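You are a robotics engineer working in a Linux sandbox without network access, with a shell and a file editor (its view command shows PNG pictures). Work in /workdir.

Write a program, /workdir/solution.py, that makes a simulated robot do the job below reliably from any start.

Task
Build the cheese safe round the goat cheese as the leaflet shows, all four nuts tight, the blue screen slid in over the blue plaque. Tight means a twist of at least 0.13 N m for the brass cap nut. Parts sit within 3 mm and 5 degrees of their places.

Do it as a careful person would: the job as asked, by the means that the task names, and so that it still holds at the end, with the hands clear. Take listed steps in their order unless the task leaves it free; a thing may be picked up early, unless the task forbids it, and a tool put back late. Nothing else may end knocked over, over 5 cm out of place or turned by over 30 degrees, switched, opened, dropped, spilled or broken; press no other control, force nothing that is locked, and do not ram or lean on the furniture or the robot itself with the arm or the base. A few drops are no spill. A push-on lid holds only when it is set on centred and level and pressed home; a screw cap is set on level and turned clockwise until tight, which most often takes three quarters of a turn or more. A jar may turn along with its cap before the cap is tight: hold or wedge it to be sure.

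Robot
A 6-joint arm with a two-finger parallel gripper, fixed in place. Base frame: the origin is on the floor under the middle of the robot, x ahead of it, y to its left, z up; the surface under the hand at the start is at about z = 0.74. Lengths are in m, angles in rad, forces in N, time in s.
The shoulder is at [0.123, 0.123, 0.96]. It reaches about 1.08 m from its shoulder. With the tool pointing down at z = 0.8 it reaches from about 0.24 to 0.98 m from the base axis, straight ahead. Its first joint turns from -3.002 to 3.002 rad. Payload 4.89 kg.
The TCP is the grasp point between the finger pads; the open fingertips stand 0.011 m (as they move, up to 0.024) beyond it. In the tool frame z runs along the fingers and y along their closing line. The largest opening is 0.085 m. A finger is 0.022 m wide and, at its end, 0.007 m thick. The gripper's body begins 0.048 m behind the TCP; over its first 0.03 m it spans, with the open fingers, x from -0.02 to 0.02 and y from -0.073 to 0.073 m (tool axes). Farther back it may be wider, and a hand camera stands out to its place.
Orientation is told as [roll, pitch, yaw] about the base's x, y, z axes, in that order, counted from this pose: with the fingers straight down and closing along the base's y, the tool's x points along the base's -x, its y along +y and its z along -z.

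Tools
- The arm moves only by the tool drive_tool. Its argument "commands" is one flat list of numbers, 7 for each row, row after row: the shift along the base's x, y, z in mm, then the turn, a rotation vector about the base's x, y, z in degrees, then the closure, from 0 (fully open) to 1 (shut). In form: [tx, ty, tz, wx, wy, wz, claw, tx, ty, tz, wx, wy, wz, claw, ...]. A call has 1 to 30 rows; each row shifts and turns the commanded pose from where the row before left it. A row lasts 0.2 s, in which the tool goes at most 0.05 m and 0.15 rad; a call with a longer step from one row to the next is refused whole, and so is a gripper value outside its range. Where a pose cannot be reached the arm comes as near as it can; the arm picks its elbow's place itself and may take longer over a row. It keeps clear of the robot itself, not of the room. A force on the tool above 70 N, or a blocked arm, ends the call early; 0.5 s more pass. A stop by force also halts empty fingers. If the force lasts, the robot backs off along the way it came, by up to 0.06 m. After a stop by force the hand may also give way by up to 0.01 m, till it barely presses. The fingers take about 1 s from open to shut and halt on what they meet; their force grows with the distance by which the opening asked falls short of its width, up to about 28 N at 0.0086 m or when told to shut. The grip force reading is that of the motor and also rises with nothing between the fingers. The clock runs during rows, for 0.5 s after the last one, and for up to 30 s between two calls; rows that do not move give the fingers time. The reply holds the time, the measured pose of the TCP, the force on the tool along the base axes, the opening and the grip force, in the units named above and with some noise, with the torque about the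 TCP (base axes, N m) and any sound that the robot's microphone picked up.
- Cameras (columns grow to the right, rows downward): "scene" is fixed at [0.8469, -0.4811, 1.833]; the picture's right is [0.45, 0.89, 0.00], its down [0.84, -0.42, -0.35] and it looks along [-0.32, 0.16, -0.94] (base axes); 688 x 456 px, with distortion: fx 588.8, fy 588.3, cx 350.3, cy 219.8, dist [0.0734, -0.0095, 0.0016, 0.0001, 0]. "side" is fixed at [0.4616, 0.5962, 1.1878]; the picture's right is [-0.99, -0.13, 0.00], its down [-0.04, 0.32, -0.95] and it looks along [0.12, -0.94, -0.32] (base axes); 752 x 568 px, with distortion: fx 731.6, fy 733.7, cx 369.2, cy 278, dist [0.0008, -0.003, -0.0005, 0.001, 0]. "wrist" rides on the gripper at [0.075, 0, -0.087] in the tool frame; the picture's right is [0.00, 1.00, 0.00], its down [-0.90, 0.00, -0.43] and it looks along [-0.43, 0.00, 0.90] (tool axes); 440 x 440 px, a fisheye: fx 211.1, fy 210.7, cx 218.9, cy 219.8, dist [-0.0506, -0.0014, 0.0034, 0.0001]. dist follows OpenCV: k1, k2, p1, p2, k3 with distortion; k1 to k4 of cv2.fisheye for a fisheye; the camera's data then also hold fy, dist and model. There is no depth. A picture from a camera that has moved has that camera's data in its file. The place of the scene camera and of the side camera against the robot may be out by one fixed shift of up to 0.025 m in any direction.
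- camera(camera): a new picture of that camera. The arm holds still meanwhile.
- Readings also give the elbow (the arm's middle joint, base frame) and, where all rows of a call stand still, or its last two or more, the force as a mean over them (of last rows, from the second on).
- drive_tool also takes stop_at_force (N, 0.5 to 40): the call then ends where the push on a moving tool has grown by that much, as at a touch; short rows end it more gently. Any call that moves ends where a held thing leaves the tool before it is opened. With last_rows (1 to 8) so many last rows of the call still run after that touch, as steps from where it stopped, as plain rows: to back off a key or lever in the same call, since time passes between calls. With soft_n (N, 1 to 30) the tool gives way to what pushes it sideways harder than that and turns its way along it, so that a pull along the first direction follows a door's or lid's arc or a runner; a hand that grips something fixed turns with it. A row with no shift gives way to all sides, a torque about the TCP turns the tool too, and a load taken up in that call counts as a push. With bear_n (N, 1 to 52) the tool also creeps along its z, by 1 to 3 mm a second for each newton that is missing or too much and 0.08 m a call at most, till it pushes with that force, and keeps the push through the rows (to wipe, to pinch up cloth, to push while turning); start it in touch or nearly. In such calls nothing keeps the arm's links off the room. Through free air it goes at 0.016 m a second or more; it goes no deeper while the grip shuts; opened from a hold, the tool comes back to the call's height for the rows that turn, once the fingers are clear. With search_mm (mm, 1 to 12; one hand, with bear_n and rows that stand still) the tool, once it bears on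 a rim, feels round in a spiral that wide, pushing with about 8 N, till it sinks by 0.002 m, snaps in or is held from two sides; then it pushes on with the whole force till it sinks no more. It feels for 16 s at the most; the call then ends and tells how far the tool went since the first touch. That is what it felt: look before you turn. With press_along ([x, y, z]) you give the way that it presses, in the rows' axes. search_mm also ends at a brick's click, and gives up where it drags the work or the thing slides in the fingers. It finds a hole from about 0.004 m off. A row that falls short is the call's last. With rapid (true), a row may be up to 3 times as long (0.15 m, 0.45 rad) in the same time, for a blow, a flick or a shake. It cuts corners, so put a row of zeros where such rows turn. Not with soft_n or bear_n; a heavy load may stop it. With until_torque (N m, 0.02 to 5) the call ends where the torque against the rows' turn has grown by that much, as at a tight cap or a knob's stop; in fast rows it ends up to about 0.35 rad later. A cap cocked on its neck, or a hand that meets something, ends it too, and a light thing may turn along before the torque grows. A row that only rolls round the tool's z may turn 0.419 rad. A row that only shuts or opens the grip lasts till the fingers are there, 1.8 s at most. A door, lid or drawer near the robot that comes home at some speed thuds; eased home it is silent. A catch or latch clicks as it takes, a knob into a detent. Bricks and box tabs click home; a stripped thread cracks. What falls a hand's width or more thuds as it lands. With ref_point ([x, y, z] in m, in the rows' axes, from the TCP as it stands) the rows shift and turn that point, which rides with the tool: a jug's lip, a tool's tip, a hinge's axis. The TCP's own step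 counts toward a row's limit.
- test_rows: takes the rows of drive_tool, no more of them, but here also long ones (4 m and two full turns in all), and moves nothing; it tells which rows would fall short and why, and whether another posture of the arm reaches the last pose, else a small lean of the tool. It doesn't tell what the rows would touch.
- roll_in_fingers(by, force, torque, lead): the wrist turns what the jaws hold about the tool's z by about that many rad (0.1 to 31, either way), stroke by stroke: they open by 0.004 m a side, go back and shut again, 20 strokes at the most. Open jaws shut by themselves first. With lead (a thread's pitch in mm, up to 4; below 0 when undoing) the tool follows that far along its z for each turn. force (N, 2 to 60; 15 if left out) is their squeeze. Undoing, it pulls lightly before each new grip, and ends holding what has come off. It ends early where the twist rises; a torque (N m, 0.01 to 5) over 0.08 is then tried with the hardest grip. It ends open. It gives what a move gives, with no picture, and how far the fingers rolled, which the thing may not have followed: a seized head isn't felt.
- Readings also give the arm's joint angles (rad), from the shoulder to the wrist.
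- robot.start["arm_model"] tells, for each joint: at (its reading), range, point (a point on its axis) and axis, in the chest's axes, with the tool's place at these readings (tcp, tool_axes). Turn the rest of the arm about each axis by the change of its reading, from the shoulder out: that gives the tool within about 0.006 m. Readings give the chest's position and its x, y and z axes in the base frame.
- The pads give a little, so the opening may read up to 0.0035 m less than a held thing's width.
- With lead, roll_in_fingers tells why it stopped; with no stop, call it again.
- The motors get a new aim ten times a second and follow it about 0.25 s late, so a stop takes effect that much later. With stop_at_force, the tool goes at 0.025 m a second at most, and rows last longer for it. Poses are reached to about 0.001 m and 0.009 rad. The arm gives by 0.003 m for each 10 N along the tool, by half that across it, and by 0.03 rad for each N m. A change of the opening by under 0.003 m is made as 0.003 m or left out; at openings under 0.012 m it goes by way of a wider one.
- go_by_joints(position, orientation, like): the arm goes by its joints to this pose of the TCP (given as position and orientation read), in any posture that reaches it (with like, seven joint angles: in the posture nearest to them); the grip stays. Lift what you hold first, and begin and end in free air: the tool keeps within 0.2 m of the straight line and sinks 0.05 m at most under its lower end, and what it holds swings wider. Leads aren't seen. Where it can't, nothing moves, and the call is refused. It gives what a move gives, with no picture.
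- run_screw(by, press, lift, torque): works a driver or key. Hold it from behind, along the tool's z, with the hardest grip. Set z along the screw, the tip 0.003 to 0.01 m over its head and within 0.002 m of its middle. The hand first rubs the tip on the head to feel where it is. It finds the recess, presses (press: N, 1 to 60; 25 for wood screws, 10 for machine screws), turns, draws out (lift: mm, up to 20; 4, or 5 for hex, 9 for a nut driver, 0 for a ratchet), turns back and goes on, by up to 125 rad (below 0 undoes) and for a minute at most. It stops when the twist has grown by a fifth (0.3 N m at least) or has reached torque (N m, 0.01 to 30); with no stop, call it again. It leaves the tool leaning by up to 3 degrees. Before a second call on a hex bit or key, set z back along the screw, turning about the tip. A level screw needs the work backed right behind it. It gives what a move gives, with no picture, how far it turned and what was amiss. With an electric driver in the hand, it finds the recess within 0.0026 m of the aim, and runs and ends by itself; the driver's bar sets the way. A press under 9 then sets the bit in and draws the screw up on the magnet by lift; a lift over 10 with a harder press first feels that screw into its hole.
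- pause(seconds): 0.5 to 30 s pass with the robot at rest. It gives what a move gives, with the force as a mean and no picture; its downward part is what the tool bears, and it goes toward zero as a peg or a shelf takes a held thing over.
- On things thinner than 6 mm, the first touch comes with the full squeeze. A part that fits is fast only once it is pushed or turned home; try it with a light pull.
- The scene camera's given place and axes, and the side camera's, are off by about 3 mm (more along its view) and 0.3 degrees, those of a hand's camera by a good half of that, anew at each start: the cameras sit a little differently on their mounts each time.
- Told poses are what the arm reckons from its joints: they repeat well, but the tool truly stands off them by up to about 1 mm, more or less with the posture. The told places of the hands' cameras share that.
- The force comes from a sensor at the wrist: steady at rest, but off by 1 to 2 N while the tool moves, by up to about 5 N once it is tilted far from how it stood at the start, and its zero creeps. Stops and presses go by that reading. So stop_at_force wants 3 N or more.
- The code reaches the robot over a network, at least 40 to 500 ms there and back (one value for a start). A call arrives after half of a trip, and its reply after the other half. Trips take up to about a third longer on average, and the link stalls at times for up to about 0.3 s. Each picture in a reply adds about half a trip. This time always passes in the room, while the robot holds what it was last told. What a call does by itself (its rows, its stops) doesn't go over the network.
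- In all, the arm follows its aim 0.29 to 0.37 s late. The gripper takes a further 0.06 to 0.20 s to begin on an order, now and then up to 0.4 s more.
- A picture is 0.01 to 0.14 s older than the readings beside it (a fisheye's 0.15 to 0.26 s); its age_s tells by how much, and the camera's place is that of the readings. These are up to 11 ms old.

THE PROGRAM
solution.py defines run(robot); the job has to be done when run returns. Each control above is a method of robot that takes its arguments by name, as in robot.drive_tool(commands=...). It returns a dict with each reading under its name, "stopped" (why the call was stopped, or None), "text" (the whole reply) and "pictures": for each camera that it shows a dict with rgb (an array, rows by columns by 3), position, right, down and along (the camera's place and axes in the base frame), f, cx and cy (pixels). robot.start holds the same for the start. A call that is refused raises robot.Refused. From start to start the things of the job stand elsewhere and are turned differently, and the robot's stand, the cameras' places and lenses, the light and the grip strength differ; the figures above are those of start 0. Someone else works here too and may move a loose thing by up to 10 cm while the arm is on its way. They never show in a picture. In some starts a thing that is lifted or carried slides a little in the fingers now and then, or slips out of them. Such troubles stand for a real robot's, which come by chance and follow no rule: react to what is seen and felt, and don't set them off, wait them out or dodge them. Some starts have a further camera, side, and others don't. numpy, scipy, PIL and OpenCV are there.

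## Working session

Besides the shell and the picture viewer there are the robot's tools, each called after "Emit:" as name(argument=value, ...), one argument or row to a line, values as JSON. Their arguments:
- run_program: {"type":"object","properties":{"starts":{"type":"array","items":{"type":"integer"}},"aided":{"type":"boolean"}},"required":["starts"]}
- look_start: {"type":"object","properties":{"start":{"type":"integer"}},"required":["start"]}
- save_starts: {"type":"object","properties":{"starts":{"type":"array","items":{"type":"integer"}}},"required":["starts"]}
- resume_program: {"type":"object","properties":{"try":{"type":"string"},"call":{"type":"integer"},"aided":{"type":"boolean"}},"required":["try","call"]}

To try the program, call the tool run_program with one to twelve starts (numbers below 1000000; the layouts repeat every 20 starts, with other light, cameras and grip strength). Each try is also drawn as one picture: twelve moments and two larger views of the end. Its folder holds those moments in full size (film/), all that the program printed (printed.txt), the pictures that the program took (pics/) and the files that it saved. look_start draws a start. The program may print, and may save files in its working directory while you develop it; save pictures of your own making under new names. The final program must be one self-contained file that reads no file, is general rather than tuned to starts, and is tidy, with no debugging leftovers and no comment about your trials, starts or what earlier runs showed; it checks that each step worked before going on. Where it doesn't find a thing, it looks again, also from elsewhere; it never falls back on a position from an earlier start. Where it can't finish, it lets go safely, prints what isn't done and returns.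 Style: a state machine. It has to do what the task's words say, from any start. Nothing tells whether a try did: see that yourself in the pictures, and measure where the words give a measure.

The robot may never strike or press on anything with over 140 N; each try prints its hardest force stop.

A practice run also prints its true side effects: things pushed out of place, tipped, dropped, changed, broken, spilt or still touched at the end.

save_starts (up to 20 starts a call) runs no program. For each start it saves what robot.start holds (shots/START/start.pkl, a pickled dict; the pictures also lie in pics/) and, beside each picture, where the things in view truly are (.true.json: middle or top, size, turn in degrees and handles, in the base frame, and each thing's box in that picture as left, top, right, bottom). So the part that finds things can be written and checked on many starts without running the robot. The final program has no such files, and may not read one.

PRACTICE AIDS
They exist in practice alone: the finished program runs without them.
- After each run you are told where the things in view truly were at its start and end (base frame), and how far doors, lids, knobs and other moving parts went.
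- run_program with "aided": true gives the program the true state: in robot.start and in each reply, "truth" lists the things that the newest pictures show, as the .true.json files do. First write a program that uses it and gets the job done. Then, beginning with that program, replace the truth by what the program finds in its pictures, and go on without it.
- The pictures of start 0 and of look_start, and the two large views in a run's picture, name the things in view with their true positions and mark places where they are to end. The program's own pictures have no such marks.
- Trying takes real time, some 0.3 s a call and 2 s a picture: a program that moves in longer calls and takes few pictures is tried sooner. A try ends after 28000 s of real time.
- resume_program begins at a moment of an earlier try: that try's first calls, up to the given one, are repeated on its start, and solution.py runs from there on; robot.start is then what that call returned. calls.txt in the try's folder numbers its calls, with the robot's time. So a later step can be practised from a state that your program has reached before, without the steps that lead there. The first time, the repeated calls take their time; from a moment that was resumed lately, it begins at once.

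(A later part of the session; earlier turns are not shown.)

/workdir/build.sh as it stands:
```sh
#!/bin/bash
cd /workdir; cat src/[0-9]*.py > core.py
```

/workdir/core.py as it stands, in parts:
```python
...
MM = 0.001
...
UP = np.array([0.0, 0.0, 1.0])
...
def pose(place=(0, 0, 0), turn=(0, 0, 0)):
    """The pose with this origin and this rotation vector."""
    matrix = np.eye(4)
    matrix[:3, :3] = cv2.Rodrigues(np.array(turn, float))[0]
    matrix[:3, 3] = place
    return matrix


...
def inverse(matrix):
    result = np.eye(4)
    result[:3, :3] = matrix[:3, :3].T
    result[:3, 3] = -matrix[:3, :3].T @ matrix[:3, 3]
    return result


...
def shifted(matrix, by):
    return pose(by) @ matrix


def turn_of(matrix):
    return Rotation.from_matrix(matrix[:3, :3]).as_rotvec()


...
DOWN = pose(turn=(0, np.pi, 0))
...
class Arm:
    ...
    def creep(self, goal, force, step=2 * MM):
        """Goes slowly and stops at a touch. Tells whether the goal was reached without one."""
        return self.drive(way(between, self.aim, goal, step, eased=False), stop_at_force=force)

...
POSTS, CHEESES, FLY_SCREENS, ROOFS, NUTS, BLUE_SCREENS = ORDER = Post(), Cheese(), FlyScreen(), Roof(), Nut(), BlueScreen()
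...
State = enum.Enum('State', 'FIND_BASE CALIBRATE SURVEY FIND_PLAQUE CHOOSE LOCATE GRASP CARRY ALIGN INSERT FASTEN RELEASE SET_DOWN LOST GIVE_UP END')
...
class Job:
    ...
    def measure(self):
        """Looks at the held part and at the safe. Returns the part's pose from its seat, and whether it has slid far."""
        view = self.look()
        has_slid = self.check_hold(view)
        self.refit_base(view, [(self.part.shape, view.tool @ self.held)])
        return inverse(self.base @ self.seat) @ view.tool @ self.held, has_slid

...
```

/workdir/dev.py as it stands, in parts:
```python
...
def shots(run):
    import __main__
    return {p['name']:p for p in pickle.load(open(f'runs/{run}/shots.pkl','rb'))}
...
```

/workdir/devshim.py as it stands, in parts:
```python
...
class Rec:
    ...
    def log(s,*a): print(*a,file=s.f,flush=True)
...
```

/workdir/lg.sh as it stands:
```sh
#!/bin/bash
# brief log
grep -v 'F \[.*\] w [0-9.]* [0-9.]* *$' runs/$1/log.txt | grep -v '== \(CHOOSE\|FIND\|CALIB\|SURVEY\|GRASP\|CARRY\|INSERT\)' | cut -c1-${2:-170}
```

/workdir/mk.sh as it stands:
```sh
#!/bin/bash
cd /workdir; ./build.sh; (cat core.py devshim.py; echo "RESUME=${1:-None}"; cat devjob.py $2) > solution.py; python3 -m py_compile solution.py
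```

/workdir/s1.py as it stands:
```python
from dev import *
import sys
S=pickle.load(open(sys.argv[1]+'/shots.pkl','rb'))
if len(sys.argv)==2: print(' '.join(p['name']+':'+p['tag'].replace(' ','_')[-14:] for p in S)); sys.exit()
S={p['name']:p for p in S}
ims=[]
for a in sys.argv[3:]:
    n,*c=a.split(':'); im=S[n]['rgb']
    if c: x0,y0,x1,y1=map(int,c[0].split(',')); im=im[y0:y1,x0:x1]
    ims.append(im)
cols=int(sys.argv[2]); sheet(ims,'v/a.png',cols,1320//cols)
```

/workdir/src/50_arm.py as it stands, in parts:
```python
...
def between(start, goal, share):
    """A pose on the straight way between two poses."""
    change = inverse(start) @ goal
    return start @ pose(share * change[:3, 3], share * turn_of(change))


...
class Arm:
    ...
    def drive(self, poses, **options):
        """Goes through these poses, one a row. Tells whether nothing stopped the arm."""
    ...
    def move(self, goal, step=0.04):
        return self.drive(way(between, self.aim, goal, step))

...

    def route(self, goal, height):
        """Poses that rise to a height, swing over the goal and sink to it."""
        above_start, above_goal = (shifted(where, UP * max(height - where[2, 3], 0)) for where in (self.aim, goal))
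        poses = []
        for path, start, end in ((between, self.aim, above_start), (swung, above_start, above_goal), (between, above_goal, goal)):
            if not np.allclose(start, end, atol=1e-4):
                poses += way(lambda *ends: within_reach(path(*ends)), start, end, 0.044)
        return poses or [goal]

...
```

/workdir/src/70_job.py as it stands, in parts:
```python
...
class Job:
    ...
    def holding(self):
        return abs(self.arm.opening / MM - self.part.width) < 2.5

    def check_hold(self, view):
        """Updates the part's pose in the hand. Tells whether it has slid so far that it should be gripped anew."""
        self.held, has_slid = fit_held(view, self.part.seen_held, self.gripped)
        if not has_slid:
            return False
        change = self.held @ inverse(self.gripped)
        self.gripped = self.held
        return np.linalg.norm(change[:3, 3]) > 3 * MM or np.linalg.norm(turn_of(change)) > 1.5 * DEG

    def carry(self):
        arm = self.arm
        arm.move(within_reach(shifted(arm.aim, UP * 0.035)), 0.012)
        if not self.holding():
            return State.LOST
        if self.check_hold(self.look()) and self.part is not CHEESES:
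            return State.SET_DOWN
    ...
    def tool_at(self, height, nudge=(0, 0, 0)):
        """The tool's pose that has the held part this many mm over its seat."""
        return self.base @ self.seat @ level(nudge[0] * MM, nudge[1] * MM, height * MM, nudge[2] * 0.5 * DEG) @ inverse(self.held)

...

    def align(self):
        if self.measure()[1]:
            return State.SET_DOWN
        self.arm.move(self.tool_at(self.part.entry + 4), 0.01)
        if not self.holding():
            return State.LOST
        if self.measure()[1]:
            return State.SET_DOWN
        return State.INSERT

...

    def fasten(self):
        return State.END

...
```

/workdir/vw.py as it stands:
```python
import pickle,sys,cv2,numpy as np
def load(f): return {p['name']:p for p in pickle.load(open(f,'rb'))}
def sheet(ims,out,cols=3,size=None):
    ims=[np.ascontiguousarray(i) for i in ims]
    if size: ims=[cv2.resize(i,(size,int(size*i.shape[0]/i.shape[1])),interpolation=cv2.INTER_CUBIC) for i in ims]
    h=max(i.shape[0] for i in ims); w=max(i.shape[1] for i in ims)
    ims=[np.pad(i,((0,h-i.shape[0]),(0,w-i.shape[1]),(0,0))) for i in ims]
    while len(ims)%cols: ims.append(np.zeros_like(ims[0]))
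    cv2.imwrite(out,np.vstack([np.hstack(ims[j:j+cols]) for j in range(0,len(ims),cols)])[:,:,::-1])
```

```bash
cd /workdir && ./lg.sh 009_start1; echo; ./lg.sh 009_start2
```

```text
== LOCATE:post call 27 t 57
== ALIGN:post call 37 t 77
   measure #38 off (0.3 -2.5 175.2 | -1.9 -3.4 -2.5) base [ 0.1  -1.42 -0.15] te [ 0.56  0.07 -0.01]
   measure #40 off (0.3 -0.2 143.8 | -1.4 -2.6 -3.9) base [ 0.16  0.64 -0.13] te [ 0.64  0.01 -0.6 ]
  #44 drive 17 4 z 872.4 F [0.4, -0.1, 0.8] w 29.9 44.1 stopped in row 7: touch
   measure #45 off (-0.4 -0.8 4.3 | -2.4 -1.9 -5.8) base [-0.2   0.16 -0.17] te [ 1.28 -0.2  -0.19]
  #48 drive 16 4 z 872.1 F [-0.1, 0.5, 0.3] w 29.9 43.7 stopped in row 8: touch
   measure #49 off (-0.4 -1.0 4.4 | -2.4 -2.0 4.0) base [-0.08 -0.07 -0.03] te [ 1.22 -0.22 -0.13]
  #52 drive 16 4 z 868.2 F [0.3, 0.1, 0.1] w 29.9 43.6 stopped in row 12: touch
   measure #53 off (-0.3 0.4 0.6 | -1.7 -1.7 3.6) base [0.22 0.24 0.  ] te [ 0.83 -0.31  0.03]
== RELEASE:post call 53 t 105
== LOCATE:post call 57 t 113
== ALIGN:post call 67 t 134
   measure #68 off (-0.4 -0.0 174.4 | -0.5 0.7 -2.4) base [0.35 0.14 0.03] te [ 1.33  0.55 -0.08]
   measure #70 off (-0.1 -0.1 143.6 | -0.6 0.6 -1.9) base [-0.02  0.05  0.15] te [ 1.33  0.35 -0.73]
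  #72 drive 27 4 z 995.6 F [0.1, 0.1, 0.3] w 29.9 43.4 stopped in row 24: touch
   measure #73 off (-0.3 0.3 127.0 | -1.2 0.9 -3.1) base [ 0.25 -0.23  0.2 ] te [ 1.25  0.19 -0.11]
  #76 drive 10 4 z 995.6 F [0.5, 0.1, 0.3] w 29.9 44.1 stopped in row 9: touch
   measure #77 off (0.2 0.4 126.9 | -1.0 0.7 5.5) base [-0.3  -0.16  0.19] te [ 1.33 -0.06 -0.09]
  #80 drive 9 4 z 995.4 F [0.8, -0.4, 0.1] w 29.9 43.8 stopped in row 8: touch
   measure #81 off (0.1 0.4 126.9 | -1.8 0.7 6.7) base [ 0.25  0.09 -0.02] te [ 1.08 -0.1  -0.08]
  #86 drive 17 4 z 872.3 F [0.2, 0.1, 0.4] w 29.9 43.0 stopped in row 8: touch
   measure #87 off (0.5 -0.7 3.5 | -1.1 0.2 6.7) base [-0.39  0.24 -0.05] te [ 0.47 -0.01 -0.51]
  #90 drive 15 4 z 872.3 F [0.3, 0.1, 0.5] w 29.9 43.6 stopped in row 8: touch
   measure #91 off (0.7 0.5 3.5 | -0.3 0.6 5.9) base [ 0.29 -0.15  0.22] te [ 1.02 -0.58 -0.3 ]
  #94 drive 15 4 z 872.3 F [0.4, 0.3, 0.4] w 29.9 44.1 stopped in row 8: touch
   measure #95 off (-0.3 0.5 3.5 | -0.3 0.3 5.7) base [-0.11 -0.13  0.3 ] te [ 0.42 -0.24  0.01]
  #98 drive 15 4 z 872.1 F [0.2, 0.1, 0.3] w 29.9 44.2 stopped in row 8: touch
   measure #99 off (0.8 0.3 3.4 | -0.5 0.2 14.9) base [-0.07  0.07  0.02] te [ 0.53  0.28 -0.07]
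  #102 drive 14 4 z 872.1 F [0.6, -0.1, 0.3] w 29.9 43.3 stopped in row 7: touch
   measure #103 off (0.7 0.4 3.4 | -0.0 -0.1 -3.3) base [-0.18  0.   -0.12] te [ 1.18 -0.23 -0.23]
  #106 drive 15 4 z 872.3 F [0.5, -0.4, 0.0] w 29.9 44.0 stopped in row 7: touch
   measure #107 off (0.7 0.5 3.4 | -0.0 -0.1 5.8) base [0.49 0.4  0.16] te [ 0.68 -0.74 -0.03]
  #110 drive 15 4 z 868.1 F [0.6, 0.0, 0.5] w 29.9 43.2 stopped in row 13: touch
   measure #111 off (-0.2 -0.5 -0.8 | -0.7 -0.0 6.2) base [ 0.1  -0.16 -0.22] te [ 1.02 -0.61 -0.48]
== RELEASE:post call 111 t 194
== LOCATE:post call 115 t 201
== ALIGN:post call 125 t 219
   SLID #126 (-0.9 -0.1 3.3 | -1.2 15.8 -2.7) True true-est (array([ 1.01, -0.06, -0.71]), 1)
   measure #126 off (1.7 0.4 172.5 | 1.0 -15.9 3.1) base [ 0.18 -0.26 -0.29] te [ 1.01 -0.06 -0.71]
== SET_DOWN:post call 126 t 219
  #129 drive 7 4 z 857.0 F [0.1, 0.5, 0.4] w 29.9 43.8 stopped in row 6: touch
== LOCATE:post call 130 t 234
== ALIGN:post call 140 t 254
   measure #141 off (0.2 0.9 175.5 | 1.5 0.7 0.5) base [ 0.16 -0.14 -0.08] te [0.23 0.19 0.29]
   measure #143 off (0.2 0.8 144.6 | 1.6 0.8 1.6) base [-0.3   0.05 -0.29] te [0.3  0.42 0.09]
  #147 drive 17 4 z 872.3 F [0.5, 0.2, 0.4] w 29.9 43.9 stopped in row 7: touch
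   measure #148 off (0.8 0.5 4.6 | 1.9 -0.1 3.1) base [-0.03 -0.02 -0.09] te [ 0.55 -0.48 -0.02]
  #151 drive 17 4 z 872.2 F [0.4, 0.0, 0.2] w 29.9 43.8 stopped in row 8: touch
   measure #152 off (0.7 0.5 4.6 | 2.1 0.5 3.0) base [-0.04 -0.06 -0.03] te [-0.11  0.22 -0.06]
  #155 drive 16 4 z 872.0 F [0.4, 0.5, 0.5] w 29.9 43.5 stopped in row 8: touch
   measure #156 off (0.7 1.1 4.6 | 2.4 0.6 4.9) base [-0.53 -0.16  0.04] te [0.28 0.12 0.03]
  #159 drive 16 4 z 872.0 F [0.3, -0.1, 0.5] w 29.9 44.0 stopped in row 7: touch
   measure #160 off (0.7 0.0 4.7 | 2.2 0.6 4.3) base [-0.03  0.16 -0.  ] te [ 0.79 -0.27  0.04]
  #163 drive 16 4 z 872.3 F [0.6, 0.2, 0.4] w 29.9 44.3 stopped in row 8: touch
   measure #164 off (0.6 0.8 4.7 | 2.3 0.6 3.6) base [0.03 0.16 0.08] te [0.59 0.43 0.15]
  #167 drive 16 4 z 868.3 F [0.0, 0.1, -0.1] w 29.9 44.1 stopped in row 13: touch
   measure #168 off (-0.4 0.6 0.8 | 2.8 1.1 3.7) base [-0.01  0.34  0.16] te [ 0.57 -0.45  0.38]
== RELEASE:post call 168 t 296
== LOCATE:post call 172 t 303
== ALIGN:post call 183 t 327
   measure #184 off (-1.7 -1.5 174.9 | -1.9 2.0 -4.0) base [ 0.65 -1.22 -0.04] te [0.94 0.16 0.58]
   measure #186 off (-0.4 -0.8 143.6 | -1.2 2.3 1.1) base [-0.09  0.28 -0.06] te [ 0.85 -0.1   0.23]
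  #188 drive 27 4 z 995.9 F [0.4, 0.1, 0.5] w 29.9 44.3 stopped in row 24: touch
   measure #189 off (0.2 -1.6 127.9 | -1.9 2.3 7.7) base [ 0.19 -0.09  0.05] te [ 1.13 -0.07  0.58]
  #192 drive 10 4 z 996.1 F [0.4, 0.0, -0.3] w 29.9 44.2 stopped in row 8: touch
   measure #193 off (-1.6 -1.1 127.8 | -1.7 2.3 3.9) base [-0.21 -0.58  0.04] te [ 0.15 -0.06  0.51]
  #198 drive 17 4 z 868.3 F [0.6, -0.2, 0.1] w 29.9 43.5 stopped in row 12: touch
   measure #199 off (0.1 0.0 0.3 | -1.4 1.8 5.2) base [-0.23  0.69  0.19] te [ 0.33 -0.33  0.26]
== RELEASE:post call 199 t 355
== LOCATE:cheese call 203 t 363
   MISS #212 (0.0 0.0 0.0 | 0.0 0.0 0.0) False true-est (array([ 3.34,  0.05, -0.23]), 0)
== ALIGN:cheese call 213 t 383
   SLID #214 (3.6 0.0 -1.7 | 13.8 22.7 -3.6) True true-est (array([-0.55,  0.03,  0.86]), 0)
   measure #214 off (-5.2 -1.2 36.4 | -15.0 18.4 5.8) base [-0.32 -0.19  0.42] te [-0.55  0.03  0.86]
== SET_DOWN:cheese call 214 t 383
  #217 drive 7 4 z 766.3 F [0.3, -0.1, -0.7] w 52.6 18.5 stopped in row 6: touch
== LOCATE:cheese call 218 t 400
  #228 drive 29 z 957.4 F [0.4, 0.0, -0.3] w 49.7 0.0 heard: thud | stopped in row 7: the held thing left the tool; the commanded pose is now the measured one
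== LOST:cheese call 228 t 414
== GIVE_UP:cheese call 233 t 418

== LOCATE:post call 22 t 44
== ALIGN:post call 32 t 62
   measure #33 off (-0.5 3.2 175.1 | -1.1 4.0 -1.9) base [ 1.91 -0.73 -0.29] te [ 0.84 -0.31  0.44]
   measure #35 off (-1.0 -0.7 143.6 | -0.9 3.9 -3.1) base [-1.82  0.28 -0.04] te [ 0.23 -0.58  0.94]
  #37 drive 27 4 z 996.2 F [0.4, 0.1, 0.7] w 30.0 43.8 stopped in row 25: touch
   measure #38 off (-1.1 0.8 127.8 | -1.7 3.8 -4.1) base [-0.31  0.05 -0.06] te [-0.13 -0.4   1.06]
  #41 drive 10 4 z 996.3 F [0.4, -0.7, 0.5] w 30.0 44.0 stopped in row 8: touch
   measure #42 off (-0.6 0.8 127.8 | -2.3 3.2 -3.2) base [-0.1  -0.04 -0.  ] te [0.3  0.12 1.01]
  #45 drive 10 4 z 996.1 F [1.2, -1.0, 0.8] w 30.0 43.7 stopped in row 8: touch
   measure #46 off (-0.4 0.8 127.6 | -5.0 3.8 -0.4) base [-0.38  0.08  0.03] te [ 0.26 -0.67  0.9 ]
  #51 drive 17 4 z 869.0 F [0.5, -0.3, 0.9] w 30.0 44.1 stopped in row 12: touch
   measure #52 off (0.1 -0.4 0.0 | 0.9 3.5 3.3) base [-0.68 -0.14  0.25] te [ 0.1  -0.09  0.57]
== RELEASE:post call 52 t 95
== LOCATE:post call 56 t 102
== ALIGN:post call 66 t 118
   measure #67 off (2.1 -0.5 175.0 | 3.6 0.7 -0.4) base [ 0.7  -0.86 -0.23] te [ 1.1  -0.32  0.97]
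   measure #69 off (1.8 0.7 143.6 | 3.2 0.0 -1.9) base [0.1  0.14 0.31] te [ 0.81 -0.15  0.9 ]
  #71 drive 26 4 z 1009.5 F [0.2, -0.5, 0.6] w 30.0 43.3 stopped in row 8: touch
   measure #72 off (1.8 0.6 140.8 | 3.5 0.4 0.2) base [-0.08  0.03  0.16] te [ 0.81 -0.21  1.18]
  #75 drive 27 4 z 1009.3 F [0.1, -0.9, 0.2] w 30.0 43.8 stopped in row 8: touch
   measure #76 off (1.6 0.6 140.6 | 3.3 0.5 -0.3) base [-0.07  0.15  0.14] te [ 0.91 -0.3   1.16]
  #79 drive 26 4 z 996.1 F [0.0, -0.2, 0.6] w 30.0 44.1 stopped in row 24: touch
   measure #80 off (0.9 0.8 127.5 | 2.8 0.9 -0.2) base [-0.03  0.21 -0.08] te [ 0.21 -0.46  0.99]
  #83 drive 10 4 z 996.1 F [0.1, -0.1, 0.3] w 30.0 44.0 stopped in row 8: touch
   measure #84 off (0.8 -1.0 127.5 | 3.1 0.0 -2.1) base [0.04 0.15 0.03] te [ 0.63 -0.4   0.99]
  #87 drive 10 4 z 996.2 F [0.7, -0.6, 0.6] w 30.0 43.6 stopped in row 9: touch
   measure #88 off (1.1 -0.2 127.4 | 3.1 3.0 -4.1) base [-0.49 -0.36 -0.09] te [ 0.33 -0.05  0.82]
  #93 drive 17 4 z 872.7 F [0.0, -0.2, 0.7] w 30.0 43.8 stopped in row 8: touch
   measure #94 off (0.2 0.5 4.0 | 3.0 -0.6 -6.3) base [-0.41  0.84  0.1 ] te [-0.53 -0.47  0.49]
  #97 drive 15 4 z 872.9 F [0.3, -0.2, 0.7] w 30.0 43.7 stopped in row 8: touch
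   measure #98 off (0.9 0.6 4.1 | 3.0 -1.2 -0.5) base [-0.49  0.1   0.31] te [-0.52 -0.61  0.88]
  #101 drive 15 4 z 872.9 F [-0.1, -0.4, 0.8] w 30.0 43.8 stopped in row 7: touch
   measure #102 off (0.9 0.7 4.0 | 2.9 -1.5 -12.2) base [-0.53  0.02 -0.04] te [ 0.08 -0.58  0.78]
  #105 drive 15 4 z 873.0 F [0.2, 0.5, 0.9] w 30.0 43.9 stopped in row 7: touch
   measure #106 off (0.9 0.8 4.0 | 2.0 -1.1 -8.4) base [-1.11 -0.1  -0.06] te [-0.04 -0.46  0.71]
  #109 drive 16 4 z 872.8 F [-0.2, 0.3, 0.7] w 30.0 43.9 stopped in row 7: touch
   measure #110 off (0.5 -1.0 4.0 | -1.9 -1.4 -0.1) base [-0.36 -0.15  0.07] te [-0.18 -0.47  0.78]
  #113 drive 15 4 z 873.0 F [0.4, -0.5, 0.7] w 30.0 44.0 stopped in row 7: touch
   measure #114 off (1.0 -0.6 4.0 | -1.7 -1.4 -7.4) base [-1.17  0.3  -0.04] te [ 0.32 -0.63  0.74]
  #117 drive 16 4 z 872.9 F [-0.4, 0.2, 1.0] w 30.0 44.3 stopped in row 8: touch
   measure #118 off (0.9 0.6 4.1 | -2.1 -1.6 -8.2) base [-0.23  0.38 -0.13] te [-0.4  -0.65  0.69]
== GIVE_UP:post call 119 t 186
```

```bash
cd /workdir && cat > t_aim.py <<'E'
from dev import *
import sys
S=shots(sys.argv[1])
for p in S.values():
    if p['tag'].startswith(('ALIGN','INSERT')) and int(sys.argv[2])<=int(p['name'])<=int(sys.argv[3]):
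        r=p['last']; told=pose(r['position'],Rotation.from_euler('xyz',r['orientation']).as_rotvec())@DOWN
        r=p['read']; a=p['aim']; t=p['tool']
        d=lambda x,y:'(%5.1f %5.1f %5.1f | %5.1f %5.1f %5.1f)'%(*((x-y)[:3,3]*1000),*(turn_of(x@inverse(y))*1000))
        print(p['name'],'told-aim',d(told,a),'cam-told',d(t,told),'aim',a[:3,3]*1000, p['last']['force'])
E
python3 t_aim.py 009_start2 0 120
```

```text
33 told-aim ( -1.8   0.1  -0.5 |  -3.5   1.9  -0.1) cam-told (  0.4   0.2   0.4 |  -0.3  -0.7  -0.8) aim [ 462.14 -426.5  1043.91] [0.7, 0.1, 0.3]
35 told-aim ( -1.1   0.6  -0.3 |  -3.6   2.2  -1.1) cam-told (  0.1  -0.1  -0.2 |   0.1  -0.4  -0.7) aim [ 463.34 -428.22 1012.66] [0.1, 0.1, 0.1]
38 told-aim ( -1.2   0.2  -0.0 |  -3.6   0.7  -2.4) cam-told ( -0.1   0.2   0.2 |  -0.4   0.5  -0.7) aim [ 462.19 -426.91  996.2 ] [0.4, 0.1, 0.7]
42 told-aim ( -1.1   0.3  -0.0 |  -3.7   0.4  -4.4) cam-told ( -0.1   0.1   0.0 |  -0.5  -0.3   0.3) aim [ 462.06 -426.62  996.3 ] [0.4, -0.7, 0.5]
46 told-aim ( -1.0   0.3  -0.0 |  -6.7  -2.2  -2.5) cam-told (  0.1   0.3   0.1 |   0.8   0.5  -0.7) aim [ 461.05 -426.03  996.1 ] [1.2, -1.0, 0.8]
52 told-aim ( -1.2   1.2  -0.0 |  -3.0   1.2  -0.6) cam-told (  0.2  -0.3  -0.1 |   1.3   0.8   0.5) aim [ 462.05 -426.95  869.  ] [0.5, -0.3, 0.9]
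67 told-aim ( -1.2   1.0  -0.3 |  -2.2   2.1  -0.6) cam-told (  0.0  -0.0   0.1 |  -1.3  -0.4  -0.2) aim [ 558.02 -299.15 1043.49] [-0.2, -0.6, -0.4]
69 told-aim ( -1.5   1.1  -0.3 |  -1.9   2.1  -0.2) cam-told (  0.0  -0.1   0.3 |  -0.6  -0.2  -0.0) aim [ 557.98 -300.26 1012.24] [0.6, -0.7, -0.2]
72 told-aim ( -1.4   0.9  -0.0 |  -1.9   2.2  -1.8) cam-told ( -0.1  -0.0  -0.1 |  -1.0  -0.5   0.1) aim [ 558.13 -300.06 1009.5 ] [0.2, -0.5, 0.6]
76 told-aim ( -1.5   1.1  -0.0 |  -2.0   2.3   0.1) cam-told (  0.0  -0.1   0.1 |  -1.0  -0.5   0.1) aim [ 558.21 -300.21 1009.3 ] [0.1, -0.9, 0.2]
80 told-aim ( -0.2   1.5   0.0 |  -3.2   0.5  -0.3) cam-told ( -0.2  -0.3   0.2 |   0.3   0.3  -0.1) aim [ 557.59 -300.8   996.1 ] [0.0, -0.2, 0.6]
84 told-aim ( -0.7   1.2  -0.0 |  -1.8   2.3  -0.1) cam-told (  0.3  -0.1   0.2 |  -0.5  -0.4   0.1) aim [ 558.89 -299.    996.1 ] [0.1, -0.1, 0.3]
88 told-aim ( -0.6   1.0  -0.0 |  -4.5  -0.9  -2.3) cam-told (  0.0  -0.0  -0.1 |  -0.0   0.6   0.1) aim [ 557.56 -298.86  996.2 ] [0.7, -0.6, 0.6]
94 told-aim ( -1.1   1.3  -0.0 |  -1.8   2.1  -4.2) cam-told (  0.4   0.2   0.0 |  -0.8  -0.2  -0.1) aim [ 558.57 -299.84  872.7 ] [0.0, -0.2, 0.7]
98 told-aim ( -0.9   0.9  -0.0 |  -2.0   3.1  -5.8) cam-told ( -0.2   0.1   0.2 |   0.3  -0.4  -0.2) aim [ 558.07 -298.22  872.9 ] [0.3, -0.2, 0.7]
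102 told-aim ( -1.5   1.1  -0.0 |  -1.1   2.5   0.4) cam-told (  0.3  -0.2   0.0 |  -0.1   0.3  -0.6) aim [ 557.68 -297.49  872.9 ] [-0.1, -0.4, 0.8]
106 told-aim ( -0.7   1.4  -0.0 |  -1.3   2.6  -3.6) cam-told (  0.1  -0.1  -0.1 |   0.1  -0.6  -0.3) aim [ 555.83 -296.95  873.  ] [0.2, 0.5, 0.9]
110 told-aim ( -1.4   0.6  -0.0 |   2.1   0.3   0.9) cam-told ( -0.2   0.1   0.2 |   0.3  -0.1  -0.6) aim [ 557.59 -295.5   872.8 ] [-0.2, 0.3, 0.7]
114 told-aim ( -0.9   1.2  -0.0 |   2.1   0.1   0.6) cam-told ( -0.2   0.1  -0.1 |   0.5  -0.1  -0.6) aim [ 555.61 -294.18  873.  ] [0.4, -0.5, 0.7]
118 told-aim ( -1.0   1.5  -0.0 |   1.7   0.2  -6.8) cam-told ( -0.2   0.2  -0.2 |   0.6  -0.4  -0.7) aim [ 555.14 -295.23  872.9 ] [-0.4, 0.2, 1.0]
```

```bash
cd /workdir && sed -n '/call 56 /,/#80/p' runs/009_start2/log.txt | cut -c1-200; cat runs/009_start2/calls.txt | sed -n 60,82p | cut -c1-250
```

```text
== CHOOSE:post call 56 t 102
== LOCATE:post call 56 t 102
  #57 drive 9 z 965.5 F [-0.1, -0.5, -0.2] w 42.0 0.0 
== GRASP:post call 58 t 104
  #59 drive 6 z 907.5 F [-0.2, -0.4, 0.3] w 48.1 0.1 
  #61 drive 11 6 z 854.7 F [0.3, -0.2, 0.1] w 48.1 0.1 
  #62 drive 3 z 854.9 F [0.06, 0.02, 0.33] w 30.0 44.0 
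== CARRY:post call 63 t 112
  #64 drive 6 z 890.0 F [-0.2, 0.0, -0.8] w 30.0 44.2 
  #66 drive 14 z 1043.2 F [-0.2, -0.6, -0.4] w 30.0 43.7 
== ALIGN:post call 66 t 118
   measure #67 off (2.1 -0.5 175.0 | 3.6 0.7 -0.4) base [ 0.7  -0.86 -0.23] te [ 1.1  -0.32  0.97]
  #68 drive 7 z 1011.9 F [0.6, -0.7, -0.2] w 30.0 43.5 
   measure #69 off (1.8 0.7 143.6 | 3.2 0.0 -1.9) base [0.1  0.14 0.31] te [ 0.81 -0.15  0.9 ]
== INSERT:post call 69 t 120
  #70 drive 1 z 1012.0 F [0.6, -0.5, -0.7] w 30.0 43.8 
  #71 drive 26 4 z 1009.5 F [0.2, -0.5, 0.6] w 30.0 43.3 stopped in row 8: touch
   measure #72 off (1.8 0.6 140.8 | 3.5 0.4 0.2) base [-0.08  0.03  0.16] te [ 0.81 -0.21  1.18]
  #73 drive 1 z 1012.1 F [0.1, -0.2, -0.5] w 30.0 43.6 
  #74 drive 1 z 1012.0 F [0.3, -0.5, -0.5] w 30.0 44.4 
  #75 drive 27 4 z 1009.3 F [0.1, -0.9, 0.2] w 30.0 43.8 stopped in row 8: touch
   measure #76 off (1.6 0.6 140.6 | 3.3 0.5 -0.3) base [-0.07  0.15  0.14] te [ 0.91 -0.3   1.16]
  #77 drive 1 z 1012.0 F [-0.2, 0.1, -0.2] w 30.0 43.4 
  #78 drive 1 z 1011.9 F [-0.2, -0.6, -0.2] w 30.0 43.4 
  #79 drive 26 4 z 996.1 F [0.0, -0.2, 0.6] w 30.0 44.1 stopped in row 24: touch
   measure #80 off (0.9 0.8 127.5 | 2.8 0.9 -0.2) base [-0.03  0.21 -0.08] te [ 0.21 -0.46  0.99]
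60 106.8 s camera
61 109.7 s drive_tool
62 111.6 s drive_tool
63 111.7 s camera
64 113.6 s drive_tool
65 113.7 s camera
66 117.6 s drive_tool
67 117.6 s camera
68 120.1 s drive_tool
69 120.2 s camera
70 121.5 s drive_tool
71 123.6 s drive_tool
72 123.7 s camera
73 125.1 s drive_tool
74 125.9 s drive_tool
75 128.1 s drive_tool
76 128.2 s camera
77 129.5 s drive_tool
78 130.3 s drive_tool
79 135.8 s drive_tool
80 135.8 s camera
81 137.2 s drive_tool
82 138.0 s drive_tool
```

```bash
cd /workdir && sed -n '/LOCATE:cheese call 203/,$p' runs/009_start1/log.txt | cut -c1-200; python3 s1.py runs/009_start1 3 210 212 214 225 227 229
```

```text
== LOCATE:cheese call 203 t 363
  #204 drive 15 z 965.1 F [0.7, 0.0, 0.0] w 42.5 0.0 
== GRASP:cheese call 205 t 367
  #206 drive 8 z 808.4 F [0.2, 0.1, 0.1] w 79.9 0.1 
  #208 drive 9 6 z 765.8 F [0.1, 0.1, 0.4] w 80.3 0.1 
  #209 drive 3 z 766.0 F [-0.05, 0.28, 0.38] w 52.6 18.3 
== CARRY:cheese call 210 t 374
  #211 drive 6 z 801.5 F [0.2, -0.3, -1.4] w 52.6 18.3 
   MISS #212 (0.0 0.0 0.0 | 0.0 0.0 0.0) False true-est (array([ 3.34,  0.05, -0.23]), 0)
  #213 drive 29 z 819.0 F [0.3, 0.1, -0.8] w 52.6 18.0 
== ALIGN:cheese call 213 t 383
   SLID #214 (3.6 0.0 -1.7 | 13.8 22.7 -3.6) True true-est (array([-0.55,  0.03,  0.86]), 0)
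   measure #214 off (-5.2 -1.2 36.4 | -15.0 18.4 5.8) base [-0.32 -0.19  0.42] te [-0.55  0.03  0.86]
== SET_DOWN:cheese call 214 t 383
  #215 drive 29 z 814.3 F [0.4, 0.3, -0.3] w 52.6 17.8 
  #216 drive 30 4 z 769.1 F [0.3, -0.1, -0.4] w 52.6 17.8 
  #217 drive 7 4 z 766.3 F [0.3, -0.1, -0.7] w 52.6 18.5 stopped in row 6: touch
  #218 drive 3 z 766.3 F [0.36, -0.1, -0.21] w 79.9 0.1 
== LOCATE:cheese call 218 t 400
  #219 drive 9 z 965.1 F [0.4, -0.1, -0.4] w 79.6 0.1 
== GRASP:cheese call 220 t 402
  #221 drive 8 z 807.8 F [0.4, -0.1, 0.0] w 79.6 0.0 
  #223 drive 9 6 z 765.3 F [0.7, 0.0, 0.4] w 79.6 0.2 
  #224 drive 3 z 765.5 F [0.46, 0.02, 0.39] w 52.9 18.4 
== CARRY:cheese call 225 t 410
  #226 drive 6 z 800.9 F [0.5, -0.2, -1.8] w 52.9 17.5 
  #228 drive 29 z 957.4 F [0.4, 0.0, -0.3] w 49.7 0.0 heard: thud | stopped in row 7: the held thing left the tool; the commanded pose is now the measured one
== LOST:cheese call 228 t 414
  #230 drive 2 z 989.8 F [0.4, 0.3, -0.8] w 85.3 0.0 
  #232 drive 6 z 1120.2 F [0.5, 0.4, -0.5] w 85.3 0.0 
== GIVE_UP:cheese call 233 t 418
```

View /workdir/v/a.png

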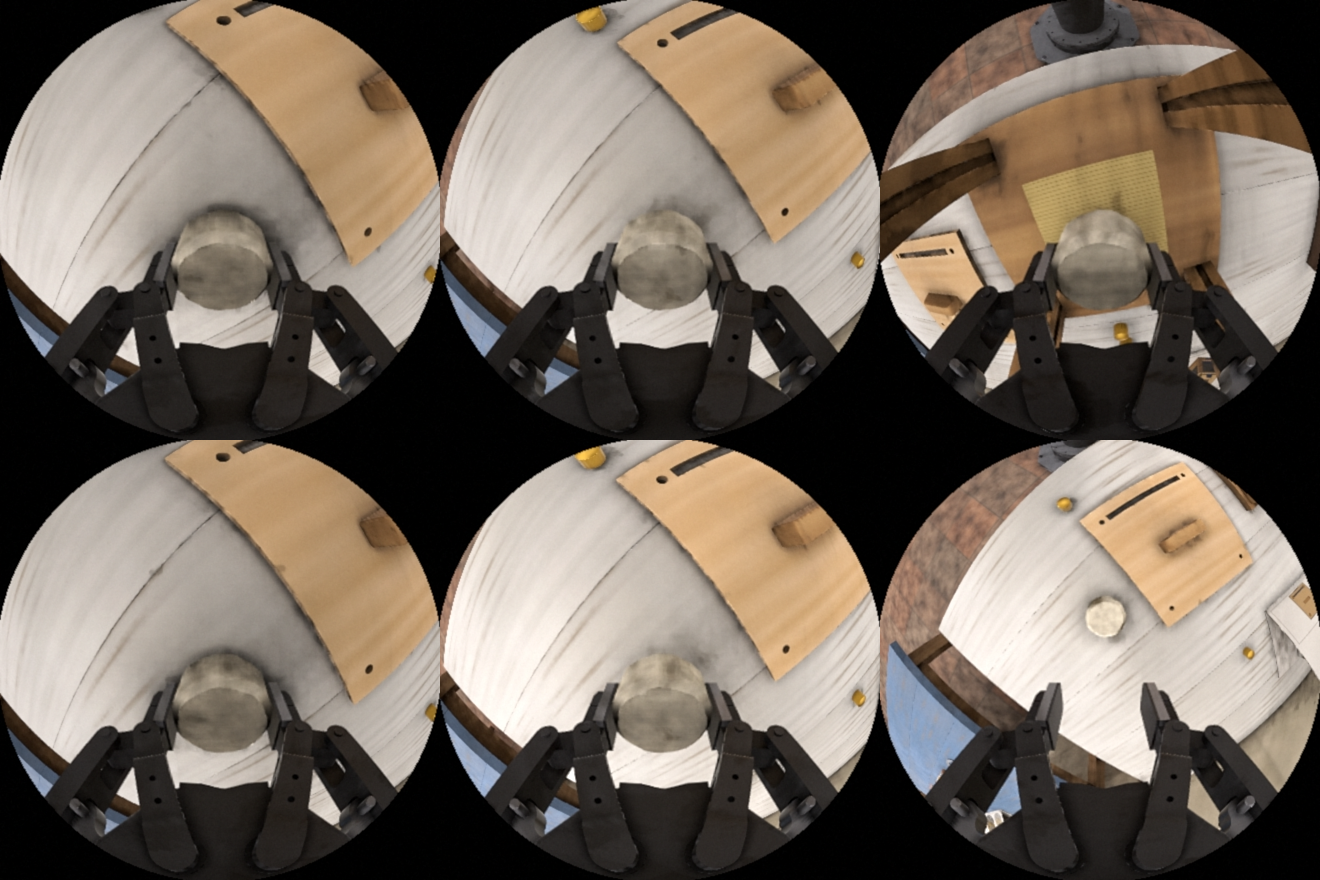

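```bash
cd /workdir && cat > x1.py <<'E'
class X(DevJob):
    def insert(s):
        arm,part=s.arm,s.part; R=arm.robot
        for k in range(4):
            height = (inverse(s.base @ s.seat) @ arm.aim @ s.held)[2, 3] / MM
            if height>8: 
                ok=arm.creep(shifted(arm.aim,UP*(8-height)*MM),4,3*MM)
                if ok: arm.creep(shifted(arm.aim,UP*-13*MM),4,1*MM)
            off,_=s.measure()
            if off[2,3]<2*MM: return State.RELEASE
            r=R.drive_tool(commands=[0]*6+[arm.closure],bear_n=8,search_mm=2.5)
            R.log('t',r['time']); arm.reading=r; arm.aim=arm.told
            off,_=s.measure()
            if off[2,3]<2*MM: return State.RELEASE
        return State.GIVE_UP
    def choose(s):
        if len(s.fitted[POSTS])==4: return State.END
        return super().choose()
DevJob=X
E
./mk.sh "('009_start2',66)" x1.py
```

```text
(no output)
```

Emit:
resume_program(
  try="009_start2",
  call=66,
  aided=true,
)

```text
start 2: the program ran to its end; ended at 309 s after 72 calls; force stops 0; side effects: none; picture: runs/010_start2/film.png
truly, at the start (base frame, m): cheese safe base middle [0.448, -0.315, 0.817], turned -38.0 degrees; grooved post middle [0.647, -0.507, 0.802], turned 162.0 degrees; grooved post middle [0.619, -0.213, 0.802], turned 159.0 degrees; grooved post middle [0.671, -0.444, 0.802], turned 56.0 degrees; grooved post middle [0.516, -0.159, 0.802], turned 50.0 degrees; fly screen middle [0.696, -0.154, 0.805], turned -31.0 degrees; fly screen middle [0.716, -0.121, 0.805], turned -31.0 degrees; fly screen middle [0.735, -0.088, 0.805], turned -31.0 degrees; blue sliding screen middle [0.755, -0.056, 0.824], turned -31.0 degrees; slotted roof board middle [0.258, -0.547, 0.758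], turned -120.0 degrees; dry goat cheese middle [0.134, -0.705, 0.756], turned 38.0 degrees; brass cap nut middle [0.397, -0.733, 0.751], turned -51.0 degrees; brass cap nut middle [0.5, -0.529, 0.751], turned -57.0 degrees; brass cap nut middle [0.083, -0.634, 0.751], turned -117.0 degrees; brass cap nut middle [0.512, -0.64, 0.751], turned 55.0 degrees
truly, at the end (base frame, m): cheese safe base middle [0.441, -0.317, 0.817], turned -38.0 degrees; grooved post middle [0.426, -0.204, 0.816], turned -127.0 degrees; grooved post middle [0.553, -0.303, 0.816], turned 142.0 degrees; grooved post middle [0.329, -0.332, 0.816], turned -36.0 degrees; grooved post middle [0.456, -0.429, 0.816], turned 52.0 degrees; fly screen middle [0.696, -0.154, 0.805], turned -31.0 degrees; fly screen middle [0.716, -0.121, 0.805], turned -31.0 degrees; fly screen middle [0.735, -0.088, 0.805], turned -31.0 degrees; blue sliding screen middle [0.755, -0.056, 0.824], turned -31.0 degrees; slotted roof board middle [0.258, -0.547, 0.758], turned -120.0 degrees; dry goat cheese middle [0.134, -0.705, 0.756], turned 38.0 degrees; brass cap nut middle [0.397, -0.733, 0.751], turned -51.0 degrees; brass cap nut middle [0.5, -0.529, 0.751], turned -57.0 degrees; brass cap nut middle [0.083, -0.634, 0.751], turned -117.0 degrees; brass cap nut middle [0.512, -0.64, 0.751], turned 55.0 degrees; screen holder middle [0.726, -0.105, 0.756], turned -121.0 degrees
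```

```bash
cd /workdir && ./lg.sh 010_start2 330
```

```text
== ALIGN:post call 66 t 118
   measure #67 off (1.9 -0.4 174.8 | 3.4 0.3 -1.1) base [ 0.31 -0.81 -0.31] te [ 0.83 -0.33  0.66]
   measure #69 off (2.3 -0.4 143.4 | 3.6 -0.3 -0.6) base [0.13 0.3  0.3 ] te [ 0.61 -0.61  0.56]
  #70 drive 30 4 z 1009.4 F [0.3, -0.4, 0.6] w 30.0 44.0 stopped in row 3: touch
   measure #71 off (2.0 -0.2 141.0 | 3.1 0.3 -2.2) base [ 0.04 -0.13  0.07] te [ 0.81 -0.43  1.22]
  #72 drive 1 8 2.5 z 996.3 F [-0.4, -0.01, 6.11] w 30.0 43.6 the tool went since the first touch: [0.0023, -0.0001, -0.013] | stopped in row 1: it sank and bears again, or is held from two sides; the commanded pose is now the measured one
t 128.2
   measure #73 off (0.6 -1.6 127.9 | 3.0 -1.1 -0.0) base [ 0.08  0.11 -0.03] te [0.22 0.09 1.06]
  #74 drive 30 4 z 996.3 F [0.4, -0.9, 0.1] w 30.0 43.9 stopped in row 2: touch
   measure #75 off (0.6 -1.6 128.0 | 2.9 -0.7 -0.5) base [-0.01  0.04 -0.02] te [0.13 0.08 1.14]
  #76 drive 1 8 2.5 z 916.0 F [0.22, -0.29, 1.76] w 30.0 44.2 the tool went since the first touch: [-0.0015, 0.0006, -0.0802]
t 141.3
   measure #77 off (0.3 -0.1 47.4 | 3.8 7.6 -4.6) base [-0.6   0.84  0.4 ] te [-0.22 -0.28  0.94]
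  #79 drive 14 4 z 872.5 F [-0.3, -0.2, 0.6] w 30.0 43.6 stopped in row 9: touch
   measure #80 off (-0.3 0.4 4.0 | 3.3 6.8 -7.0) base [-0.44  0.02  0.06] te [-0.22 -0.02  0.64]
  #81 drive 1 8 2.5 z 868.2 F [0.89, 0.06, 7.28] w 30.0 43.6 the tool went since the first touch: [-0.0038, -0.0011, -0.0042]
t 165.4
   measure #82 off (-0.3 0.5 -0.2 | 0.2 7.3 -17.4) base [-2.2  -2.07  0.28] te [ 0.54 -0.44  0.77]
== RELEASE:post call 82 t 165
== LOCATE:post call 86 t 173
== ALIGN:post call 96 t 194
   measure #97 off (-5.9 -0.3 171.6 | -2.0 8.3 13.9) base [ 2.38 -0.03 -0.05] te [-0.06  0.07  1.15]
   measure #99 off (-2.7 -0.1 140.7 | -1.6 8.2 14.2) base [-0.57  0.5  -0.01] te [ 0.44 -0.22  1.22]
  #100 drive 30 4 z 992.7 F [0.6, -0.3, 1.0] w 30.0 43.6 stopped in row 7: touch
   measure #101 off (-2.5 -0.1 127.9 | -1.8 7.5 13.1) base [ 0.07 -0.15 -0.03] te [0.74 0.02 1.36]
  #102 drive 1 8 2.5 z 912.4 F [0.02, -0.44, 2.1] w 30.0 43.9 the tool went since the first touch: [0.0012, 0.0005, -0.0801]
t 210.4
   measure #103 off (-1.7 1.2 47.8 | 5.7 0.5 13.0) base [ 0.67  0.8  -0.01] te [ 0.17 -0.35  1.29]
  #105 drive 14 4 z 869.4 F [0.0, -0.5, 1.1] w 30.0 44.0 stopped in row 8: touch
   measure #106 off (-0.2 0.9 4.7 | 6.3 0.4 12.0) base [-1.62 -0.11  0.03] te [0.08 0.13 1.23]
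  #107 drive 1 8 2.5 z 865.1 F [-0.92, -0.26, 7.67] w 30.0 43.6 the tool went since the first touch: [0.0003, -0.0023, -0.0043]
t 234.5
   measure #108 off (0.2 -0.2 0.3 | -7.0 2.7 24.9) base [ 0.86 -1.16  0.05] te [ 0.01 -0.5   0.87]
== RELEASE:post call 108 t 234
== LOCATE:post call 112 t 242
== ALIGN:post call 122 t 262
   measure #123 off (-3.1 -0.5 172.8 | -0.2 6.8 -19.4) base [ 1.24 -0.68 -0.08] te [ 0.96 -0.45  0.08]
   measure #125 off (-1.9 1.6 141.9 | -0.3 7.5 -18.9) base [ 0.03  0.34 -0.03] te [ 1.15 -0.65  0.12]
  #126 drive 30 4 z 993.7 F [-0.2, -0.5, 0.4] w 30.0 44.1 stopped in row 7: touch
   measure #127 off (-1.5 0.4 127.8 | 0.2 8.1 -16.9) base [ 0.61 -0.06  0.04] te [ 0.68 -0.37  1.06]
  #128 drive 1 8 2.5 z 913.6 F [0.02, -0.02, 1.46] w 30.0 43.9 the tool went since the first touch: [-0.0013, 0.0011, -0.0803]
t 277.8
   measure #129 off (-2.5 0.3 47.4 | 5.9 4.1 -32.0) base [ 0.44 -0.17  0.06] te [ 0.86 -0.02  0.81]
  #131 drive 14 4 z 870.4 F [0.0, -0.2, 1.0] w 30.0 44.1 stopped in row 8: touch
   measure #132 off (-2.5 1.2 4.2 | 6.1 4.9 -32.6) base [-1.06  0.14 -0.02] te [ 0.59 -0.06  0.58]
  #133 drive 1 8 2.5 z 866.1 F [-0.52, 0.11, 7.44] w 30.0 43.5 the tool went since the first touch: [-0.0025, -0.001, -0.0042]
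t 301.6
   measure #134 off (-0.5 0.3 -0.0 | 7.0 1.4 1.3) base [-1.17 -2.17  0.21] te [ 1.11 -0.8   0.51]
== RELEASE:post call 134 t 302
```

```bash
cd /workdir && python3 - <<'E'
import re
p='src/50_arm.py'; s=open(p).read()
s=s.replace('''                return False
        return True

    def stopping_place''','''                return False
        self.resync()
        return True

    def resync(self):
        """Rows are relative, so the commanded pose is only known through where the tool comes to rest."""
        change = inverse(self.aim) @ self.told
        far = np.linalg.norm(change[:3, 3]) > 1.5 * MM or np.linalg.norm(turn_of(change)) > 0.01
        self.aim = between(self.aim, self.told, 1.0 if far else 0.3)

    def stopping_place''')
s=s.replace('''    def route(self''','''    def settle(self, goal, tip):
        """Corrects the pose in small steps, so that a point given in the tool's frame comes to lie as at the goal."""
        for attempt in range(5):
            told = self.told
            turn, miss = turn_of(goal @ inverse(told)), carry(goal, tip) - carry(told, tip)
            if attempt < 2 and np.abs(turn).max() > 0.0055:
                self.drive([goal @ inverse(told) @ self.aim] * 2)
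            elif np.abs(miss[:2]).max() > 0.55 * MM or abs(miss[2]) > 1.5 * MM:
                self.drive([shifted(self.aim, miss)] * 2)
            else:
                break

    def feel_in(self, width):
        """Bears down and feels round in a spiral, this many mm wide, for a way in."""
        self.drive([self.aim], bear_n=7, search_mm=width, press_along=[0, 0, -1])
        self.aim = self.told

    def route(self''')
open(p,'w').write(s)
p='src/70_job.py'; s=open(p).read()
a=s.index('    def align(self):'); b=s.index('    def fasten(self):')
s=s[:a]+'''    def aim_at(self, height):
        self.arm.settle(self.tool_at(height), self.held[:3, 3])

    def align(self):
        if self.measure()[1] and self.part is not CHEESES:
            return State.SET_DOWN
        self.arm.move(self.tool_at(self.part.entry + 5), 0.01)
        if not self.holding():
            return State.LOST
        if self.measure()[1] and self.part is not CHEESES:
            return State.SET_DOWN
        self.aim_at(self.part.entry + 5)
        return State.INSERT

    def height(self):
        """How many mm the held part is over its seat."""
        return (inverse(self.base @ self.seat) @ self.arm.told @ self.held)[2, 3] / MM

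    def lower(self):
        """Goes straight down until the part touches."""
        for mark, step in ((self.part.entry - 17, 1), (8, 4), (-5, 1)):
            if -5 <= mark < self.height() - 1 and not self.arm.creep(shifted(self.arm.aim, UP * (mark - self.height()) * MM), 4, step * MM):
                break

    def insert(self):
        arm, part = self.arm, self.part
        depth = 2 if part is not NUTS else 7
        for attempt in range(7):
            self.lower()
            if not self.holding():
                return State.LOST
            off, _ = self.measure()
            if off[2, 3] < depth * MM:
                return State.FASTEN if part is NUTS else State.RELEASE
            height = self.height()
            arm.move(shifted(arm.aim, UP * 3 * MM))
            self.aim_at(height + 3)
            if attempt:
                self.lower()
                if self.height() > depth:
                    arm.feel_in(2 + attempt / 3)
        return State.GIVE_UP

'''+s[b:]
s=re.sub(r'NUDGES = .*\n','',s)
open(p,'w').write(s)
E
./mk.sh "('009_start1',203)"; sed -n 200,206p runs/009_start1/calls.txt
```

```text
200 357.6 s drive_tool
201 359.5 s drive_tool
202 362.6 s drive_tool
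203 362.7 s camera
204 366.6 s drive_tool
205 366.7 s camera
206 369.4 s drive_tool
```

Emit:
resume_program(
  try="009_start1",
  call=203,
  aided=true,
)

```text
start 1: the program ran to its end; ended at 549 s after 93 calls; force stops 0; side effects: cs screen0 is still touched; picture: runs/011_start1/film.png
truly, at the start (base frame, m): cheese safe base middle [0.349, -0.443, 0.817], turned 46.0 degrees; grooved post middle [0.51, -0.504, 0.802], turned 166.0 degrees; grooved post middle [0.552, -0.371, 0.802], turned -170.0 degrees; grooved post middle [0.464, -0.355, 0.802], turned -139.0 degrees; grooved post middle [0.528, -0.427, 0.802], turned -55.0 degrees; fly screen middle [0.664, -0.262, 0.805], turned -38.0 degrees; fly screen middle [0.687, -0.232, 0.805], turned -38.0 degrees; fly screen middle [0.711, -0.202, 0.805], turned -38.0 degrees; blue sliding screen middle [0.734, -0.172, 0.824], turned -38.0 degrees; slotted roof board middle [0.212, -0.676, 0.758], turned -140.0 degrees; dry goat cheese middle [0.101, -0.803, 0.756], turned 118.0 degrees; brass cap nut middle [0.452, -0.566, 0.751], turned -47.0 degrees; brass cap nut middle [0.481, -0.593, 0.751], turned -178.0 degrees; brass cap nut middle [0.378, -0.858, 0.751], turned -69.0 degrees; brass cap nut middle [0.048, -0.635, 0.751], turned 114.0 degrees; screen holder middle [0.699, -0.217, 0.756], turned -128.0 degrees
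truly, at the end (base frame, m): cheese safe base middle [0.344, -0.378, 0.817], turned 74.0 degrees; grooved post middle [0.246, -0.434, 0.816], turned -16.0 degrees; grooved post middle [0.443, -0.323, 0.816], turned 162.0 degrees; grooved post middle [0.288, -0.279, 0.816], turned -106.0 degrees; grooved post middle [0.399, -0.478, 0.816], turned 74.0 degrees; fly screen middle [0.372, -0.335, 0.878], turned -34.0 degrees; fly screen middle [0.687, -0.232, 0.805], turned -38.0 degrees; fly screen middle [0.711, -0.202, 0.805], turned -38.0 degrees; blue sliding screen middle [0.734, -0.172, 0.824], turned -38.0 degrees; slotted roof board middle [0.212, -0.676, 0.758], turned -140.0 degrees; dry goat cheese middle [0.346, -0.38, 0.774], turned 176.0 degrees; brass cap nut middle [0.452, -0.566, 0.751], turned -47.0 degrees; brass cap nut middle [0.481, -0.593, 0.751], turned -178.0 degrees; brass cap nut middle [0.378, -0.858, 0.751], turned -69.0 degrees; brass cap nut middle [0.048, -0.635, 0.751], turned 114.0 degrees; screen holder middle [0.699, -0.217, 0.756], turned -128.0 degrees
Not done
```

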